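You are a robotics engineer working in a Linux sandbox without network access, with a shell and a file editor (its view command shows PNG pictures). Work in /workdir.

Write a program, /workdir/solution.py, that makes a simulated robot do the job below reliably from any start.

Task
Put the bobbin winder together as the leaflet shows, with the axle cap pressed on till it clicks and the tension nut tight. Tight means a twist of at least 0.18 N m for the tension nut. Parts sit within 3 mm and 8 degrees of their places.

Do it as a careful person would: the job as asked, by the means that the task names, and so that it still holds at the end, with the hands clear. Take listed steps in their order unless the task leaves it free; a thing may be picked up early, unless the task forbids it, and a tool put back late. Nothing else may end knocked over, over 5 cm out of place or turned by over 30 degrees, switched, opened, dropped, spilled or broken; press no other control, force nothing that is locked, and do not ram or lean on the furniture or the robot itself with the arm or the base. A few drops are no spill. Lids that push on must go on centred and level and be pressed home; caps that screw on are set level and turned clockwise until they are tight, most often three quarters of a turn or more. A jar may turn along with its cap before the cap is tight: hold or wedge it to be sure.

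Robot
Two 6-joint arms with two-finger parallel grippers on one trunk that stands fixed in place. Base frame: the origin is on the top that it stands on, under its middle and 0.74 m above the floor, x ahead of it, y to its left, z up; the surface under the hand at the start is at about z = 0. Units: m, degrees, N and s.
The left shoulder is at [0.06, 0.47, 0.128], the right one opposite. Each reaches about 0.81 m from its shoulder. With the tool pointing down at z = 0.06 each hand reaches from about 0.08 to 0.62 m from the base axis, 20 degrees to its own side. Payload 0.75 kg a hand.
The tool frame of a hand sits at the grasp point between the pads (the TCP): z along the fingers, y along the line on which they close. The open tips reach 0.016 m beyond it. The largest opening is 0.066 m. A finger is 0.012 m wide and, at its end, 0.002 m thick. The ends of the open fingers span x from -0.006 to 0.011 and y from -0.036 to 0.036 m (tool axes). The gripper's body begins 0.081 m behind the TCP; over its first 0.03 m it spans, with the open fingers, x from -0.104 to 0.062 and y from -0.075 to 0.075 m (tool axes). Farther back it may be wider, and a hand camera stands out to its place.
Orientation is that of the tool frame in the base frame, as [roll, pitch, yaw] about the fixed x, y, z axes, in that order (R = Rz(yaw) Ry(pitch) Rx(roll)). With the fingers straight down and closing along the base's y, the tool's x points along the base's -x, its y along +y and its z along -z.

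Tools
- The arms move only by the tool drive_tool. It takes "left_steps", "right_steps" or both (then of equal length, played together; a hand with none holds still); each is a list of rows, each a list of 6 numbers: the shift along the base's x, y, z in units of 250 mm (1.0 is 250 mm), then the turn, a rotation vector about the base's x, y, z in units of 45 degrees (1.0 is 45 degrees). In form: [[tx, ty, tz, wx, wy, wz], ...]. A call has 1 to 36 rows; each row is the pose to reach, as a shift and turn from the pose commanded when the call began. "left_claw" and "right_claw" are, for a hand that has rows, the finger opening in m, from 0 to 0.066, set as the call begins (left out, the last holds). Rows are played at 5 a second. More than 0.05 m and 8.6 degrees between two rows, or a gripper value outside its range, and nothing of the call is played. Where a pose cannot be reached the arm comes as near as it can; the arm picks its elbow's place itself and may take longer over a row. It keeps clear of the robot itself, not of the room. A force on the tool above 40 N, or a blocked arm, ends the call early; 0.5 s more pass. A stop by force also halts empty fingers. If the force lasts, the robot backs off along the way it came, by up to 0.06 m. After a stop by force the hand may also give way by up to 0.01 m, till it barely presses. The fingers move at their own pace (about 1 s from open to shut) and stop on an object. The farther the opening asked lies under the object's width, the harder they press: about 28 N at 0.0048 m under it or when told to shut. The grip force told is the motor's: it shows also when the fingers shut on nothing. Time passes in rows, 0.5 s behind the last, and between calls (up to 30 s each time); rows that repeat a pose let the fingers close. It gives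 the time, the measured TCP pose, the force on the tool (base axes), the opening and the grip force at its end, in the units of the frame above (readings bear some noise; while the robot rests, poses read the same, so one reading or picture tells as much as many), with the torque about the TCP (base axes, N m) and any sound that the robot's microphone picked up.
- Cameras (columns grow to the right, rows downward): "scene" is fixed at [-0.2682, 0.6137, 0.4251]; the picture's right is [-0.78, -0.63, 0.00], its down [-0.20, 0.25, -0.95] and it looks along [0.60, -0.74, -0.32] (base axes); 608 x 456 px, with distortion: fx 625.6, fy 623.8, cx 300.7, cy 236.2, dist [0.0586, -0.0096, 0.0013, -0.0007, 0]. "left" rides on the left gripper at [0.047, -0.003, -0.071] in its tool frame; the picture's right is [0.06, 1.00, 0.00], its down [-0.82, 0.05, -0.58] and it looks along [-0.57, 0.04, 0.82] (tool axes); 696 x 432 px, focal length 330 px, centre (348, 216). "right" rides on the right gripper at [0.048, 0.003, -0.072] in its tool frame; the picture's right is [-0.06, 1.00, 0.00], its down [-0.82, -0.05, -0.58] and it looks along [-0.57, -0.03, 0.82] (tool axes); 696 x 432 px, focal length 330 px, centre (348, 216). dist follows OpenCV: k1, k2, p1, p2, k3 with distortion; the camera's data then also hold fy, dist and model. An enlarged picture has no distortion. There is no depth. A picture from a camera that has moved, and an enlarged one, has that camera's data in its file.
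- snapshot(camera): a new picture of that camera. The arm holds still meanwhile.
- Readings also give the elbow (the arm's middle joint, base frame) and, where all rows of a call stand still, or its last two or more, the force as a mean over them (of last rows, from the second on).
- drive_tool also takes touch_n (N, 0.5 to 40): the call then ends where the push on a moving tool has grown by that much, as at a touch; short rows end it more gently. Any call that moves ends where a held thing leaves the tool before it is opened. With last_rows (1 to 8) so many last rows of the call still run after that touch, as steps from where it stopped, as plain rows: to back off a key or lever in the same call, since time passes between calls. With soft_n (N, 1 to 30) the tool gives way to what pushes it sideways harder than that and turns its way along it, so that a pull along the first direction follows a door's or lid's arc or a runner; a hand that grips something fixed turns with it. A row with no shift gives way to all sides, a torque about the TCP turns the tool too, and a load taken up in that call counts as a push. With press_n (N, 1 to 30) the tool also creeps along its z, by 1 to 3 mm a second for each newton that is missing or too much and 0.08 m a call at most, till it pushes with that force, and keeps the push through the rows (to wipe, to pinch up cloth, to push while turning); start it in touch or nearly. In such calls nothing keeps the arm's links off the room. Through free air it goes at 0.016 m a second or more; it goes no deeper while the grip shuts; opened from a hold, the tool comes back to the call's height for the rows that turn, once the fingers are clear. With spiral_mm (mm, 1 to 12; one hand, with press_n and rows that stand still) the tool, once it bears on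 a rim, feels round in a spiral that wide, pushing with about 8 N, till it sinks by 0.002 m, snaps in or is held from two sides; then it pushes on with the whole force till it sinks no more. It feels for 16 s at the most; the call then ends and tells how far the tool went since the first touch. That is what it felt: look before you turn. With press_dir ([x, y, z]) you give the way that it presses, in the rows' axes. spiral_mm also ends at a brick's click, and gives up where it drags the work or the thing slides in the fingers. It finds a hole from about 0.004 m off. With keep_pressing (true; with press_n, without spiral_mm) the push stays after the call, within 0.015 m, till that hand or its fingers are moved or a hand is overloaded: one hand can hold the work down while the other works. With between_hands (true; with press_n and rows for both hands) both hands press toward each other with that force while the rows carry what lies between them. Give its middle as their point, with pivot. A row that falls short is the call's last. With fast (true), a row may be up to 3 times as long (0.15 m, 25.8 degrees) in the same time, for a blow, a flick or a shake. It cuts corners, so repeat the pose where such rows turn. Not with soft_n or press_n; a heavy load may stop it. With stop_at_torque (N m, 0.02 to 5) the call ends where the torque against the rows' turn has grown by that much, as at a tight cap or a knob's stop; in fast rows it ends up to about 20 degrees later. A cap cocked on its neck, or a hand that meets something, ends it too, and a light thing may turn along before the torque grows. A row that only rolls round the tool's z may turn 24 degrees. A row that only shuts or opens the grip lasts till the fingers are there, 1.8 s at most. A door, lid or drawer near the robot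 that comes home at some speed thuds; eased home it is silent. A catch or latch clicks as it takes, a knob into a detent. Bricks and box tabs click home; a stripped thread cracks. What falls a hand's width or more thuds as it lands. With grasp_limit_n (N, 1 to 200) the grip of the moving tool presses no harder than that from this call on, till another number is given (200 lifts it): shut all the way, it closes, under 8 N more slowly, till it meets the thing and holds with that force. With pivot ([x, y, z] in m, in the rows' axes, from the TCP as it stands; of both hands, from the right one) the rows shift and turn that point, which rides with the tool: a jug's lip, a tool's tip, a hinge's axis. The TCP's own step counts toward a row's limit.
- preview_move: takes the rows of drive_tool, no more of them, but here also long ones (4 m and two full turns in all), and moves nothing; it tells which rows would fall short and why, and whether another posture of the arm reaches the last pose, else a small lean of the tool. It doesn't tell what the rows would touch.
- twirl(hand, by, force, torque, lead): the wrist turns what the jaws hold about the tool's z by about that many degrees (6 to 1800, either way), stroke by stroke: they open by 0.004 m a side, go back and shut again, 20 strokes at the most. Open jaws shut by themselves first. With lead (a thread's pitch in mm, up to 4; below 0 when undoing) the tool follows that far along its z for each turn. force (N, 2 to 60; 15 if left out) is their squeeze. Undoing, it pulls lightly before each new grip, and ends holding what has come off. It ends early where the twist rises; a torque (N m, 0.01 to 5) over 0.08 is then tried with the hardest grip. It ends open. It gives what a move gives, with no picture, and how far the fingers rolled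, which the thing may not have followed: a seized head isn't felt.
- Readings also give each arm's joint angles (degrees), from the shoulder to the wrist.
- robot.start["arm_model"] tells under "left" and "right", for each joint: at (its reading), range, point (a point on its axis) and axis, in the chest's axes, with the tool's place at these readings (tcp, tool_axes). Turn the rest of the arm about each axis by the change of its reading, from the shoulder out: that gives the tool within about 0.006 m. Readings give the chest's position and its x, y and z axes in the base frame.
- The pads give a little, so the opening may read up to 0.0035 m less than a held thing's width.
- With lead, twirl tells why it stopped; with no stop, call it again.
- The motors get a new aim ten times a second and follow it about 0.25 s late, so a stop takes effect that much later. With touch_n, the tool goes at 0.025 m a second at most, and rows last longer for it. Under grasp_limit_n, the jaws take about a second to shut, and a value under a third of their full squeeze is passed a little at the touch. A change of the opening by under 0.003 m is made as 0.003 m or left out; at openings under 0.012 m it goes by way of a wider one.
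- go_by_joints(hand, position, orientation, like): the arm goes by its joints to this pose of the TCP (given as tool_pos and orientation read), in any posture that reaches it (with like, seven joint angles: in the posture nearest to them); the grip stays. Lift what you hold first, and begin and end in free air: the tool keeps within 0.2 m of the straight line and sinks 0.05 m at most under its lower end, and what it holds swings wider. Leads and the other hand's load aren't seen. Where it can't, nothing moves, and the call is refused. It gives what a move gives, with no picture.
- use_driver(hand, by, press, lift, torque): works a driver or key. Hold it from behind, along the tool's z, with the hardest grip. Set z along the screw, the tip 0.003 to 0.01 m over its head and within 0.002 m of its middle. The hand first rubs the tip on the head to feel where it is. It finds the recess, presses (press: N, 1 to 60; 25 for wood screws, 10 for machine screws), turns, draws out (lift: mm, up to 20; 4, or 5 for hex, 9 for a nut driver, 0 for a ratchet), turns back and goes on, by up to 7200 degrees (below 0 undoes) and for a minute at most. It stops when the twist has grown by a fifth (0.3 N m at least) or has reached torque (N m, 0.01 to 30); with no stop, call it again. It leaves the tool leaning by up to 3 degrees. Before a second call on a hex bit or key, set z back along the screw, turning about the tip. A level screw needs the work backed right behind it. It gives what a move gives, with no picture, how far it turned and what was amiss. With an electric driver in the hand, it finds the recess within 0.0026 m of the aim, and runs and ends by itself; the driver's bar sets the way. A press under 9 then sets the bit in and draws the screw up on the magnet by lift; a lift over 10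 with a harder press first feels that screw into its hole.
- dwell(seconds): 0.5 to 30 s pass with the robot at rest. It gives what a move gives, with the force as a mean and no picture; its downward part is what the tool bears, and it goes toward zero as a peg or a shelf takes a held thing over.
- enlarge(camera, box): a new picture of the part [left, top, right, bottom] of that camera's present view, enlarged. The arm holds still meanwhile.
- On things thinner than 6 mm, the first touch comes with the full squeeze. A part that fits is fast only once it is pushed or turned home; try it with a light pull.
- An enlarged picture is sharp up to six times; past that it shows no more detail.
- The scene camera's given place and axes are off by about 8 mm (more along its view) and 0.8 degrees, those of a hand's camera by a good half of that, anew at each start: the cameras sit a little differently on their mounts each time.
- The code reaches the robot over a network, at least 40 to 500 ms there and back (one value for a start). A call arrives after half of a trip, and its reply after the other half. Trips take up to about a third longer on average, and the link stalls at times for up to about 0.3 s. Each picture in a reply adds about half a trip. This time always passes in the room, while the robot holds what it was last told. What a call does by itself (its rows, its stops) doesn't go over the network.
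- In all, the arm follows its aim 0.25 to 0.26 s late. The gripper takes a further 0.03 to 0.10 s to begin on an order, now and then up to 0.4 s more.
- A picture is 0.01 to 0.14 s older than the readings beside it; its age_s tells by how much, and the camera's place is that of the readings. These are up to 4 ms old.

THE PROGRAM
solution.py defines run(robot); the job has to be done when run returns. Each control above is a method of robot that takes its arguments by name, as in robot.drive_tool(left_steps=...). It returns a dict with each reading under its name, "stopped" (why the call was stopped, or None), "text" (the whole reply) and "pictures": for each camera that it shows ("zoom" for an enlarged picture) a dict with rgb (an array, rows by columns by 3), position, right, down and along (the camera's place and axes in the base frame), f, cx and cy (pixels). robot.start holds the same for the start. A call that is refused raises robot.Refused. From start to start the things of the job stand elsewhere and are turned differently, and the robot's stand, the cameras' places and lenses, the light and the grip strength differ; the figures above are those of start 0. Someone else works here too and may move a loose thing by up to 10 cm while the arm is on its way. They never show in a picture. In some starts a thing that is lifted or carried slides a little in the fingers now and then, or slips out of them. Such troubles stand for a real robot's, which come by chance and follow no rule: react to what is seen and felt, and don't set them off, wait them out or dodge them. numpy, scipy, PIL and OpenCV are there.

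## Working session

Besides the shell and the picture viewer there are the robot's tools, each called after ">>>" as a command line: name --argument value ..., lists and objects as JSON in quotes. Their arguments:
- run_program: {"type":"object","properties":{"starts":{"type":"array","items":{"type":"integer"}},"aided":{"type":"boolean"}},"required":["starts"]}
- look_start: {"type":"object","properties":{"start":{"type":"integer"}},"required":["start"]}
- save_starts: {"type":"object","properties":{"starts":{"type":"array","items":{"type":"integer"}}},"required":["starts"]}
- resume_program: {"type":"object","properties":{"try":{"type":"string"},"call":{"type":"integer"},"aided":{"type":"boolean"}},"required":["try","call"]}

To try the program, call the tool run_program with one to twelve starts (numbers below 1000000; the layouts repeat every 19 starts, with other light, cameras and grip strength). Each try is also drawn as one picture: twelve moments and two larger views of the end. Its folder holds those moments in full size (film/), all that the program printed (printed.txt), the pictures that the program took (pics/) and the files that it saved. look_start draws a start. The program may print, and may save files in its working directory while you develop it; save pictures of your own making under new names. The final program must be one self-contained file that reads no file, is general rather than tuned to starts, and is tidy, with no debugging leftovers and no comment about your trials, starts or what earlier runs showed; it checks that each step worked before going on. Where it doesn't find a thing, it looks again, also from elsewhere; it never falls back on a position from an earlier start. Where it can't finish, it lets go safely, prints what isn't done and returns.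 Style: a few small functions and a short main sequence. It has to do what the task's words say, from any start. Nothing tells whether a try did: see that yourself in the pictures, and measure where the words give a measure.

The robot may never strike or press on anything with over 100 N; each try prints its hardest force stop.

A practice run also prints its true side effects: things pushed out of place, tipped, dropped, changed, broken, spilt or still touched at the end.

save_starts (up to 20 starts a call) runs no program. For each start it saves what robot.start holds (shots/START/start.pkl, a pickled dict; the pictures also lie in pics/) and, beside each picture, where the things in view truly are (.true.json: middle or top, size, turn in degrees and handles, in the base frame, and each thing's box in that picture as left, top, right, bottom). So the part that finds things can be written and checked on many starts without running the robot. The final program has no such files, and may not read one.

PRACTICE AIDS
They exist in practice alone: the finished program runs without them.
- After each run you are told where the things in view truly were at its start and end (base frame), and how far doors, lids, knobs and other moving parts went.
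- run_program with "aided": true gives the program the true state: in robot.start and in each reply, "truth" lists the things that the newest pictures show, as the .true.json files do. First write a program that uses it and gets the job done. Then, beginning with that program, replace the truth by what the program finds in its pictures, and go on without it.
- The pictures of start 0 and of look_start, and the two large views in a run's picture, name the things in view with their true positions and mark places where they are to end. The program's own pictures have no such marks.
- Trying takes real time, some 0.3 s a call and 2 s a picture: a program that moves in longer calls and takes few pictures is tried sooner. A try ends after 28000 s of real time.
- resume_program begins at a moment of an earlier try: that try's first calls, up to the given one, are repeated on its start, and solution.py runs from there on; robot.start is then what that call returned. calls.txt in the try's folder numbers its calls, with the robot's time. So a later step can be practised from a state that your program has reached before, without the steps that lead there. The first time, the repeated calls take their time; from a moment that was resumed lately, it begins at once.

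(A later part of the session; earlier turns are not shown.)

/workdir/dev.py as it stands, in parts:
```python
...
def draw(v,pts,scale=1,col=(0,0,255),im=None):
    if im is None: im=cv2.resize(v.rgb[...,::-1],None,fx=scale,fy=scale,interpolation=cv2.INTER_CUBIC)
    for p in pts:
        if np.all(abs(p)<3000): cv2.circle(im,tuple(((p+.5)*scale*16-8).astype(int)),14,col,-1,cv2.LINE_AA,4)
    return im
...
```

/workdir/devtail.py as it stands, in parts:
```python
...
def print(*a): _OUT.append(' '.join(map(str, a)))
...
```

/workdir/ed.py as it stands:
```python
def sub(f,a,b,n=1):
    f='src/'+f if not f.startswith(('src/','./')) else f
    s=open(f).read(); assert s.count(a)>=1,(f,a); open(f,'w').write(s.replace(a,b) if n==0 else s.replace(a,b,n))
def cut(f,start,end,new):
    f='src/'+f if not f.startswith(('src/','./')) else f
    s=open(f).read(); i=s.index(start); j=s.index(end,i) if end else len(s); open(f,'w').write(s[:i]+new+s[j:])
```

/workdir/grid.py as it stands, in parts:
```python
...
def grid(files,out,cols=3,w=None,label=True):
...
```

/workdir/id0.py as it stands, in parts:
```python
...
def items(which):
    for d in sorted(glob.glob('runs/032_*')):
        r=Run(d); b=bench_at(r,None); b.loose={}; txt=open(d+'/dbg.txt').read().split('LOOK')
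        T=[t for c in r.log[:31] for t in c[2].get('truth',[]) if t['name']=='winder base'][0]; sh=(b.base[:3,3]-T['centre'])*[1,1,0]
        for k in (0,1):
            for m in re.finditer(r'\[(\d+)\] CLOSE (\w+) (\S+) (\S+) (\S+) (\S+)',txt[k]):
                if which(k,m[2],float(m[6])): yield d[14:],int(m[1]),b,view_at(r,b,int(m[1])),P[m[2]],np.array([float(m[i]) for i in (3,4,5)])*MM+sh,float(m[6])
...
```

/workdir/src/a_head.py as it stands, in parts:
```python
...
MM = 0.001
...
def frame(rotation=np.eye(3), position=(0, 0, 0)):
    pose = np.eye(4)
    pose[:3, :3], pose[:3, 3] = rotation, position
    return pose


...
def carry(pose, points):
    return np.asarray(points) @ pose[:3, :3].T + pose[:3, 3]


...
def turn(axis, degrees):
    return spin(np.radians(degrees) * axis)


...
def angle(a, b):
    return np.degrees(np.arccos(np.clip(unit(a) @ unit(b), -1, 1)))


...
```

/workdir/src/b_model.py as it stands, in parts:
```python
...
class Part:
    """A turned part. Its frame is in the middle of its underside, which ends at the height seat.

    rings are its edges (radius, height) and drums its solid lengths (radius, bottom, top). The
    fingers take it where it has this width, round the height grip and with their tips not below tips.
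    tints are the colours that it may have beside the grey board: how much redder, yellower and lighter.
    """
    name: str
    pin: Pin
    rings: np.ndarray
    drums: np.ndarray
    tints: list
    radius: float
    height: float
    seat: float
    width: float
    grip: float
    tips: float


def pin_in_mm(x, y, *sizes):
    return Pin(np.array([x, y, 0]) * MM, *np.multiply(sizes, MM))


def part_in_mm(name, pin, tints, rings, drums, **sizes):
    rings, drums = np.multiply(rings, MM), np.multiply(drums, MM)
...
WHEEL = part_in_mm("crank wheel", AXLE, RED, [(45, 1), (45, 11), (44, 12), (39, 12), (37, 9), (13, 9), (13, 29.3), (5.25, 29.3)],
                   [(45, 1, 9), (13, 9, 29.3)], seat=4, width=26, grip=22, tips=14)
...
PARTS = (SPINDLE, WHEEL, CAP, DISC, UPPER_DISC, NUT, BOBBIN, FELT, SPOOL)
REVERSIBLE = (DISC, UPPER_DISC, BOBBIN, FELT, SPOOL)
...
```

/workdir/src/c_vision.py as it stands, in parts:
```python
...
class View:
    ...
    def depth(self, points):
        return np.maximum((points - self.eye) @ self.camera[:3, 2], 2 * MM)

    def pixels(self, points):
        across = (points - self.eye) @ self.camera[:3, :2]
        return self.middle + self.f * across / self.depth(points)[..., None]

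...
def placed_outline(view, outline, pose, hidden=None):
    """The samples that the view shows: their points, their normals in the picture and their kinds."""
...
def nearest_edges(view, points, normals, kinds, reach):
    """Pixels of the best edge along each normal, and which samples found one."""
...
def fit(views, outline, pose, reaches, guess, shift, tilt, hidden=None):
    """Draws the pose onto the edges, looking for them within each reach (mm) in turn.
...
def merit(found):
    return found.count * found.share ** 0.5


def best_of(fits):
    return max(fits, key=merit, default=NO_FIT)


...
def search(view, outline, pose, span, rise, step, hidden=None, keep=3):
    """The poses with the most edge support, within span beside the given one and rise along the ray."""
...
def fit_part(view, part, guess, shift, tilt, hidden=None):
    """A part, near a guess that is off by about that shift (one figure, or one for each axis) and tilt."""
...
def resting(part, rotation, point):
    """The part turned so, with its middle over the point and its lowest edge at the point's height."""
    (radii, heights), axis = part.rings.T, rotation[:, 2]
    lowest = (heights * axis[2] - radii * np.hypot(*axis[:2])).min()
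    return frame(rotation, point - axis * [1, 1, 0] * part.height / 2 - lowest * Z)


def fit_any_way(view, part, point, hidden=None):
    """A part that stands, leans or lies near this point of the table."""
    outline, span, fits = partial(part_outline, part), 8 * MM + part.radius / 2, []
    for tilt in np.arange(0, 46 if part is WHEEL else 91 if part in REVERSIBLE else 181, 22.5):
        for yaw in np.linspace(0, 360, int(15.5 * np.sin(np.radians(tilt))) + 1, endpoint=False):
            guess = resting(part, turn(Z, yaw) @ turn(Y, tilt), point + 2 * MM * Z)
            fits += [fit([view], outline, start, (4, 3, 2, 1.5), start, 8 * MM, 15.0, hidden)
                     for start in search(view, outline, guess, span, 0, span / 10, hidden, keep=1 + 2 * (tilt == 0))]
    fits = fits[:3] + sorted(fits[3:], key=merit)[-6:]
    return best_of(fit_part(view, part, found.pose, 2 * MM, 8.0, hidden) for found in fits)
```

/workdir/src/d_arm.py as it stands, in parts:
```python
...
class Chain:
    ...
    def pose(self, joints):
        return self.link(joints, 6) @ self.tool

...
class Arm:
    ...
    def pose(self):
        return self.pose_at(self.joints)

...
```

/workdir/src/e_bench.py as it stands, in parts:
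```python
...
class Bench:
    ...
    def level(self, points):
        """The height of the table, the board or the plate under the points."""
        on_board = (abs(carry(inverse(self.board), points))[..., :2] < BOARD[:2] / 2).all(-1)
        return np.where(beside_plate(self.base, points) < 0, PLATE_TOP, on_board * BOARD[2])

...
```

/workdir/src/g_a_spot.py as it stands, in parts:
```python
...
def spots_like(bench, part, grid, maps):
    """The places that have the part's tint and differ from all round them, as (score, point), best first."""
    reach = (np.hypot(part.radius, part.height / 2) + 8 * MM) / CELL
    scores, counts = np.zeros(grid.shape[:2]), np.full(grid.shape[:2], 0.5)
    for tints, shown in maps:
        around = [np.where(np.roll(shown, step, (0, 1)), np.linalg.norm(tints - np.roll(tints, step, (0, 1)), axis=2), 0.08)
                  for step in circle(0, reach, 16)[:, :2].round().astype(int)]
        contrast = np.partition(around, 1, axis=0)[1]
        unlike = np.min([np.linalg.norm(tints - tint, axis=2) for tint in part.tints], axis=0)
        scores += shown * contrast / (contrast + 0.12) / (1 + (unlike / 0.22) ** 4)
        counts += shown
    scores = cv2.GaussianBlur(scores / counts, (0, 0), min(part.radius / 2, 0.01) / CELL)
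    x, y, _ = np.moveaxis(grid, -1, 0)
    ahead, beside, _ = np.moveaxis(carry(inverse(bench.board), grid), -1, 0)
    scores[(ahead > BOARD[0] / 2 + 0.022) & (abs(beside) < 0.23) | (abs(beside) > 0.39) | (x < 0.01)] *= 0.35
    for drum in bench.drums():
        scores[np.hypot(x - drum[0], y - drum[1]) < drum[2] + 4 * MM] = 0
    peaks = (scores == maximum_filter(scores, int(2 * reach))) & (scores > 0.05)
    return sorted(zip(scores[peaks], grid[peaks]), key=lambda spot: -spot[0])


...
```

View /workdir/v/a.png

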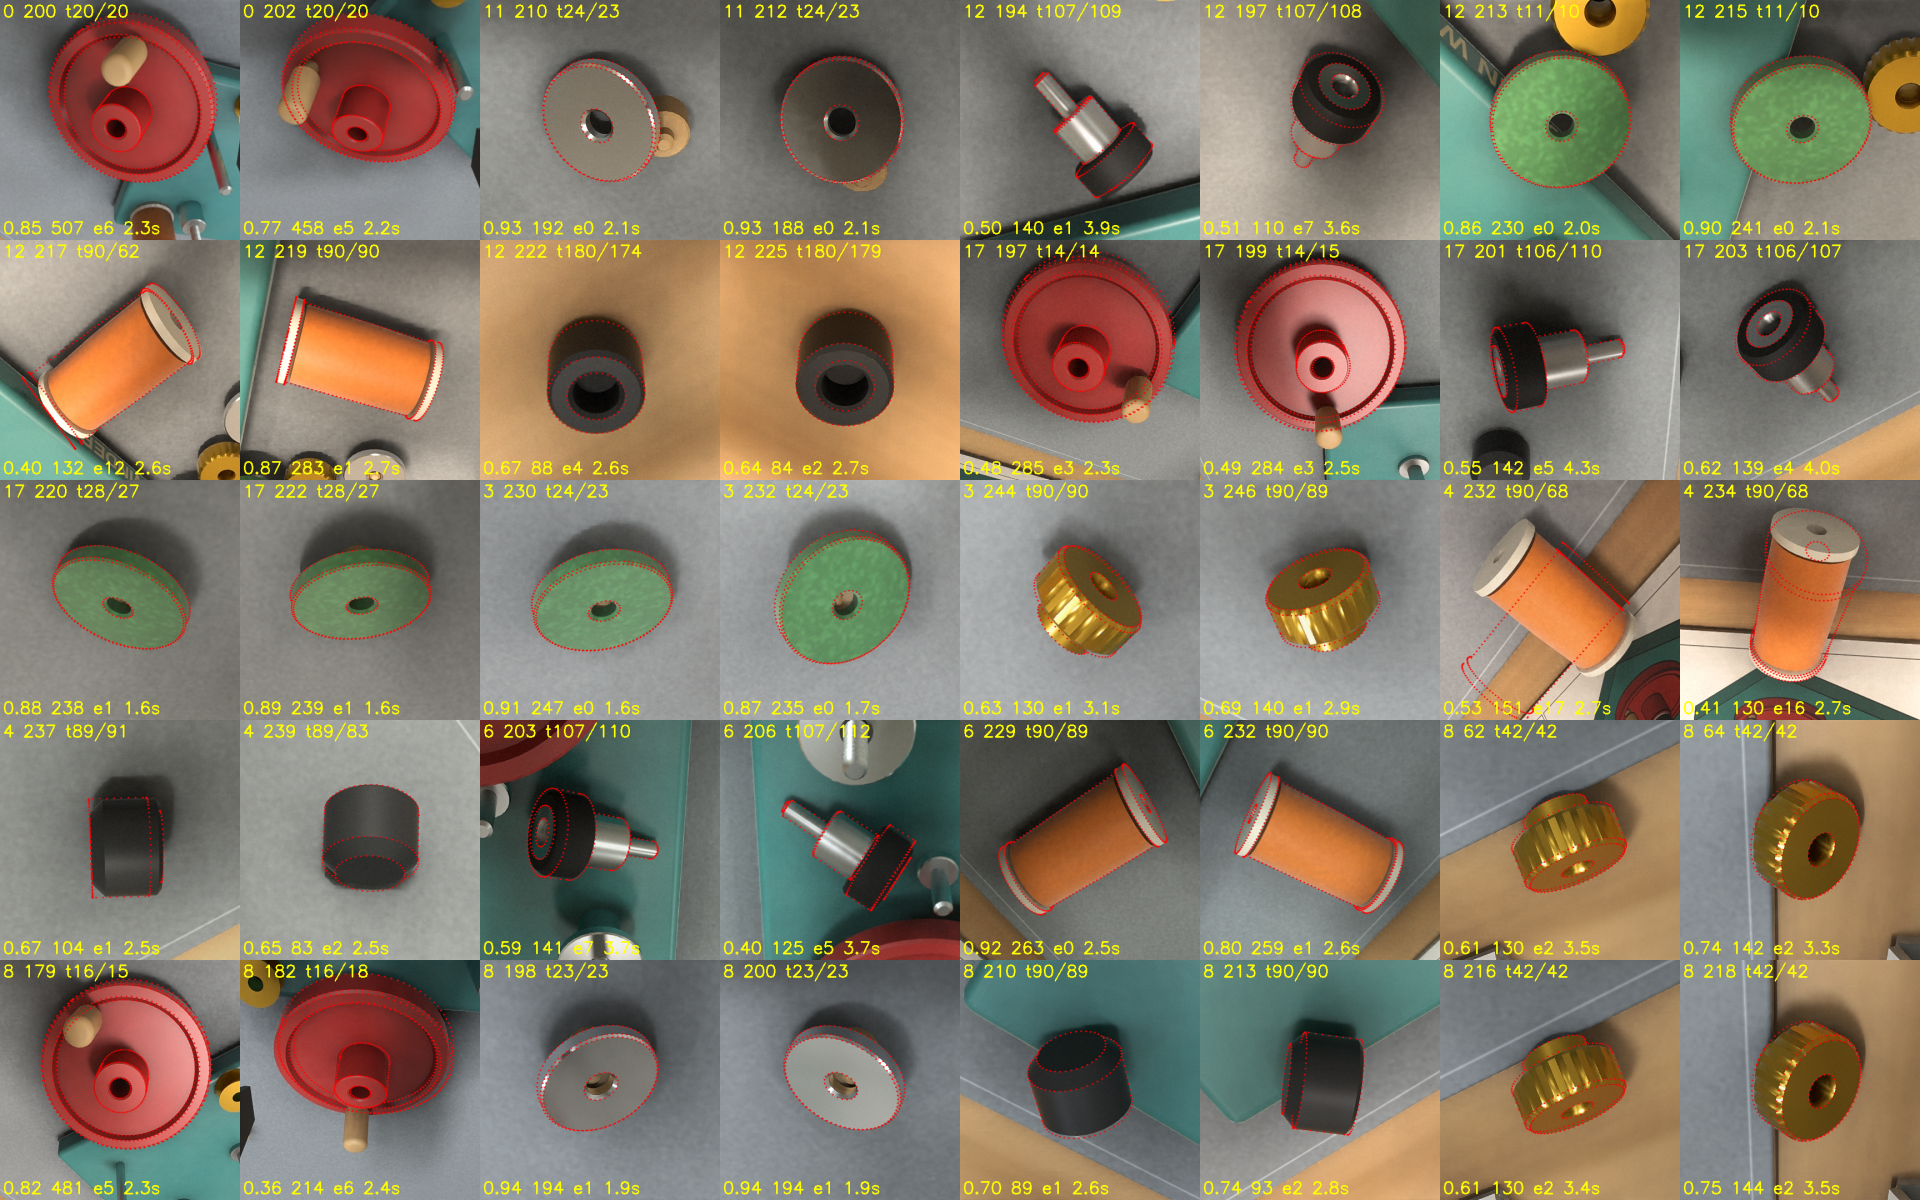

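```bash
cd /workdir && cat > /tmp/e6.py <<'EOF'
import sys; sys.path.insert(0,'/workdir')
from ed import *
sub('b_model.py', '''    tips: float

''', '''    tips: float

    @property
    def size(self):
        """How far it reaches from its middle."""
        return np.hypot(self.radius, self.height / 2)

''')
sub('g_a_spot.py', 'np.hypot(part.radius, part.height / 2)', 'part.size')
sub('g_find.py', 'np.hypot(part.radius, part.height / 2)', 'part.size')
sub('e_bench.py', 'np.hypot(part.radius, part.height / 2)', 'part.size')
cut('c_vision.py', 'def fit_any_way', None, '''def fit_any_way(view, part, point, hidden=None):
    """A part that stands, leans or lies near this point of the table."""
    outline, span, fits = partial(part_outline, part), 6 * MM + part.size / 2, []
    around, reaches = max(16, part.size / MM * 0.9), np.geomspace(span / MM / 3, 1.5, 5)
    for tilt in np.arange(0, 46 if part is WHEEL else 113 if part in REVERSIBLE else 181, 22.5):
        for yaw in np.linspace(0, 360, int(around * np.sin(np.radians(tilt)) + 1), endpoint=False):
            guess = resting(part, turn(Z, yaw) @ turn(Y, tilt), point + 2 * MM * Z)
            fits += [fit([view], outline, start, reaches, start, 8 * MM, 15.0, hidden)
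                     for start in search(view, outline, guess, span, 0, span / 10, hidden, keep=1 + 2 * (tilt == 0))]
    fits = fits[:3] + sorted(fits[3:], key=merit)[-6:]
    return best_of(fit_part(view, part, found.pose, 3 * MM, 8.0, hidden) for found in fits)
''')
EOF
python3 /tmp/e6.py; cat > id1.py <<'EOF'
from id0 import *
it=list(items(lambda k,p,t: 4<t<179 and p in('spool','wheel') if sys.argv[1]=='a' else 0)) if sys.argv[1]=='a' else items(lambda k,p,t: (t<4 or t>179) and p in sys.argv[1:])
rng=np.random.default_rng(0); res={}
for i,(name,n,b,v,part,c,tilt) in enumerate(it):
    if sys.argv[1]!='a' and i%4: continue
    t0=time.time(); pt=c*[1,1,0]+b.level(c)*Z+np.r_[rng.normal(size=2)*3*MM,0]; out=''
    for p in [part]+[q for q in PARTS if q.tints is part.tints and q.radius!=part.radius]:
        f=fit_any_way(v,p,pt); e=carry(f.pose,p.height/2*Z)-c
        out+='| %s t%d %.2f %d m%d e%d '%(p.name.split()[-1],angle(f.pose[:3,2],Z),f.share,f.count,merit(f),np.linalg.norm(e)*1e3)
    print(name,n,'t%d'%tilt,out,flush=True)
EOF
(python3 id1.py a; python3 id1.py spindle cap) > /tmp/a.txt & python3 id1.py nut bobbin > /tmp/b.txt; wait; cat /tmp/a.txt /tmp/b.txt
```

```text
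0 200 t20 | wheel t20 0.87 521 m486 e7 
0 202 t20 | wheel t20 0.77 459 m403 e5 
12 217 t90 | spool t90 0.92 264 m253 e1 
12 219 t90 | spool t89 0.91 310 m295 e0 
17 197 t14 | wheel t14 0.87 515 m479 e6 
17 199 t14 | wheel t14 0.80 470 m421 e6 
4 232 t90 | spool t90 0.91 258 m245 e0 
4 234 t90 | spool t90 0.91 258 m245 e0 
6 229 t90 | spool t89 0.92 264 m253 e0 
6 232 t90 | spool t90 0.79 256 m226 e1 
8 179 t16 | wheel t15 0.80 472 m422 e6 
8 182 t16 | wheel t16 0.84 494 m451 e4 
0 33 t0 | spindle t0 0.89 233 m219 e1 | cap t7 0.44 61 m40 e4 
0 204 t0 | spindle t0 0.89 232 m218 e2 | cap t24 0.46 62 m42 e5 
1 33 t0 | spindle t0 0.86 226 m209 e0 | cap t175 0.55 73 m54 e10 
1 208 t0 | spindle t0 0.85 223 m205 e1 | cap t168 0.52 69 m49 e7 
11 37 t0 | spindle t0 0.68 174 m143 e2 | cap t89 0.51 79 m56 e6 
11 223 t0 | cap t0 0.85 119 m109 e2 | spindle t117 0.21 61 m28 e8 
12 55 t0 | cap t0 0.96 133 m130 e2 | spindle t11 0.33 92 m52 e10 
17 33 t0 | spindle t0 0.88 231 m216 e0 | cap t24 0.44 60 m39 e7 
17 229 t0 | cap t1 0.84 117 m107 e2 | spindle t100 0.45 141 m95 e19 
3 56 t0 | cap t1 0.88 122 m114 e1 | spindle t101 0.36 112 m67 e15 
3 239 t0 | cap t0 0.84 117 m106 e0 | spindle t85 0.36 99 m59 e24 
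4 58 t0 | cap t0 0.93 129 m124 e4 | spindle t19 0.29 81 m43 e11 
6 35 t0 | spindle t0 0.90 237 m224 e1 | cap t105 0.48 74 m51 e4 
6 237 t0 | cap t0 0.89 125 m118 e1 | spindle t64 0.27 80 m41 e7 
7 208 t0 | spindle t0 0.84 220 m201 e1 | cap t4 0.54 75 m55 e7 
8 33 t0 | spindle t0 0.90 236 m224 e1 | cap t17 0.57 77 m57 e5 
8 185 t0 | spindle t0 0.82 215 m194 e0 | cap t108 0.49 76 m53 e9 
0 39 t0 | bobbin t1 0.84 134 m122 e2 | nut t170 0.29 54 m29 e6 
0 209 t0 | bobbin t0 0.82 132 m119 e2 | nut t64 0.45 94 m63 e18 
1 37 t0 | bobbin t0 0.88 142 m133 e2 | nut t104 0.38 68 m41 e9 
1 211 t0 | bobbin t0 0.85 137 m126 e1 | nut t51 0.48 104 m72 e16 
11 39 t0 | bobbin t1 0.83 133 m120 e2 | nut t137 0.31 53 m29 e7 
11 200 t0 | bobbin t1 0.86 137 m126 e1 | nut t14 0.32 61 m34 e2 
12 37 t0 | bobbin t0 0.86 137 m126 e1 | nut t14 0.38 71 m43 e5 
12 200 t180 | bobbin t0 0.82 132 m119 e2 | nut t92 0.34 61 m35 e1 
17 39 t0 | bobbin t0 0.83 132 m120 e1 | nut t110 0.37 80 m48 e6 
17 205 t180 | bobbin t1 0.84 136 m124 e1 | nut t56 0.58 118 m89 e26 
3 39 t0 | bobbin t1 0.86 139 m129 e1 | nut t78 0.38 72 m44 e4 
3 215 t0 | bobbin t0 0.81 131 m118 e3 | nut t13 0.38 73 m45 e2 
4 61 t0 | nut t0 0.72 133 m112 e1 | bobbin t25 0.55 84 m62 e10 
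4 242 t0 | nut t0 0.66 124 m100 e1 | bobbin t90 0.48 99 m68 e8 
6 62 t0 | nut t104 0.70 151 m126 e9 | bobbin t75 0.52 107 m77 e8 
6 240 t0 | nut t0 0.64 120 m96 e2 | bobbin t72 0.38 75 m46 e13 
7 59 t0 | nut t1 0.63 117 m92 e1 | bobbin t34 0.39 65 m40 e5 
7 243 t0 | nut t1 0.61 115 m90 e1 | bobbin t35 0.39 64 m39 e5 
8 189 t0 | bobbin t1 0.89 143 m135 e1 | nut t116 0.38 83 m51 e16 
```

```bash
cd /workdir && cat > id2.py <<'EOF'
from id0 import *
ims=[]
for name,n,b,v,part,c,tilt in items(lambda k,p,t: p=='nut' and k==0):
    if name in ('6','7','4','1'):
        f=fit_part(v,part,frame(position=c-7.5*MM*Z),2*MM,2.); pts,nm,kd=placed_outline(v,partial(part_outline,part),f.pose)
        e,found=nearest_edges(v,pts,nm,kd,.4*MM); ok=found&(abs(((e-v.pixels(pts))*nm).sum(1))*v.depth(pts)/v.f<.18*MM)
        im=draw(v,v.pixels(pts[ok]),2,(0,255,0)); im=draw(v,v.pixels(pts[~ok]),2,(0,0,255),im)[172:692,436:956].copy()
        cv2.putText(im,'%s %d %.2f %d'%(name,n,f.share,f.count),(5,30),0,1,(0,255,255),2); ims.append(im)
grid(ims,'v/a.png',4,480)
EOF
python3 id2.py
```

```text
(no output)
```

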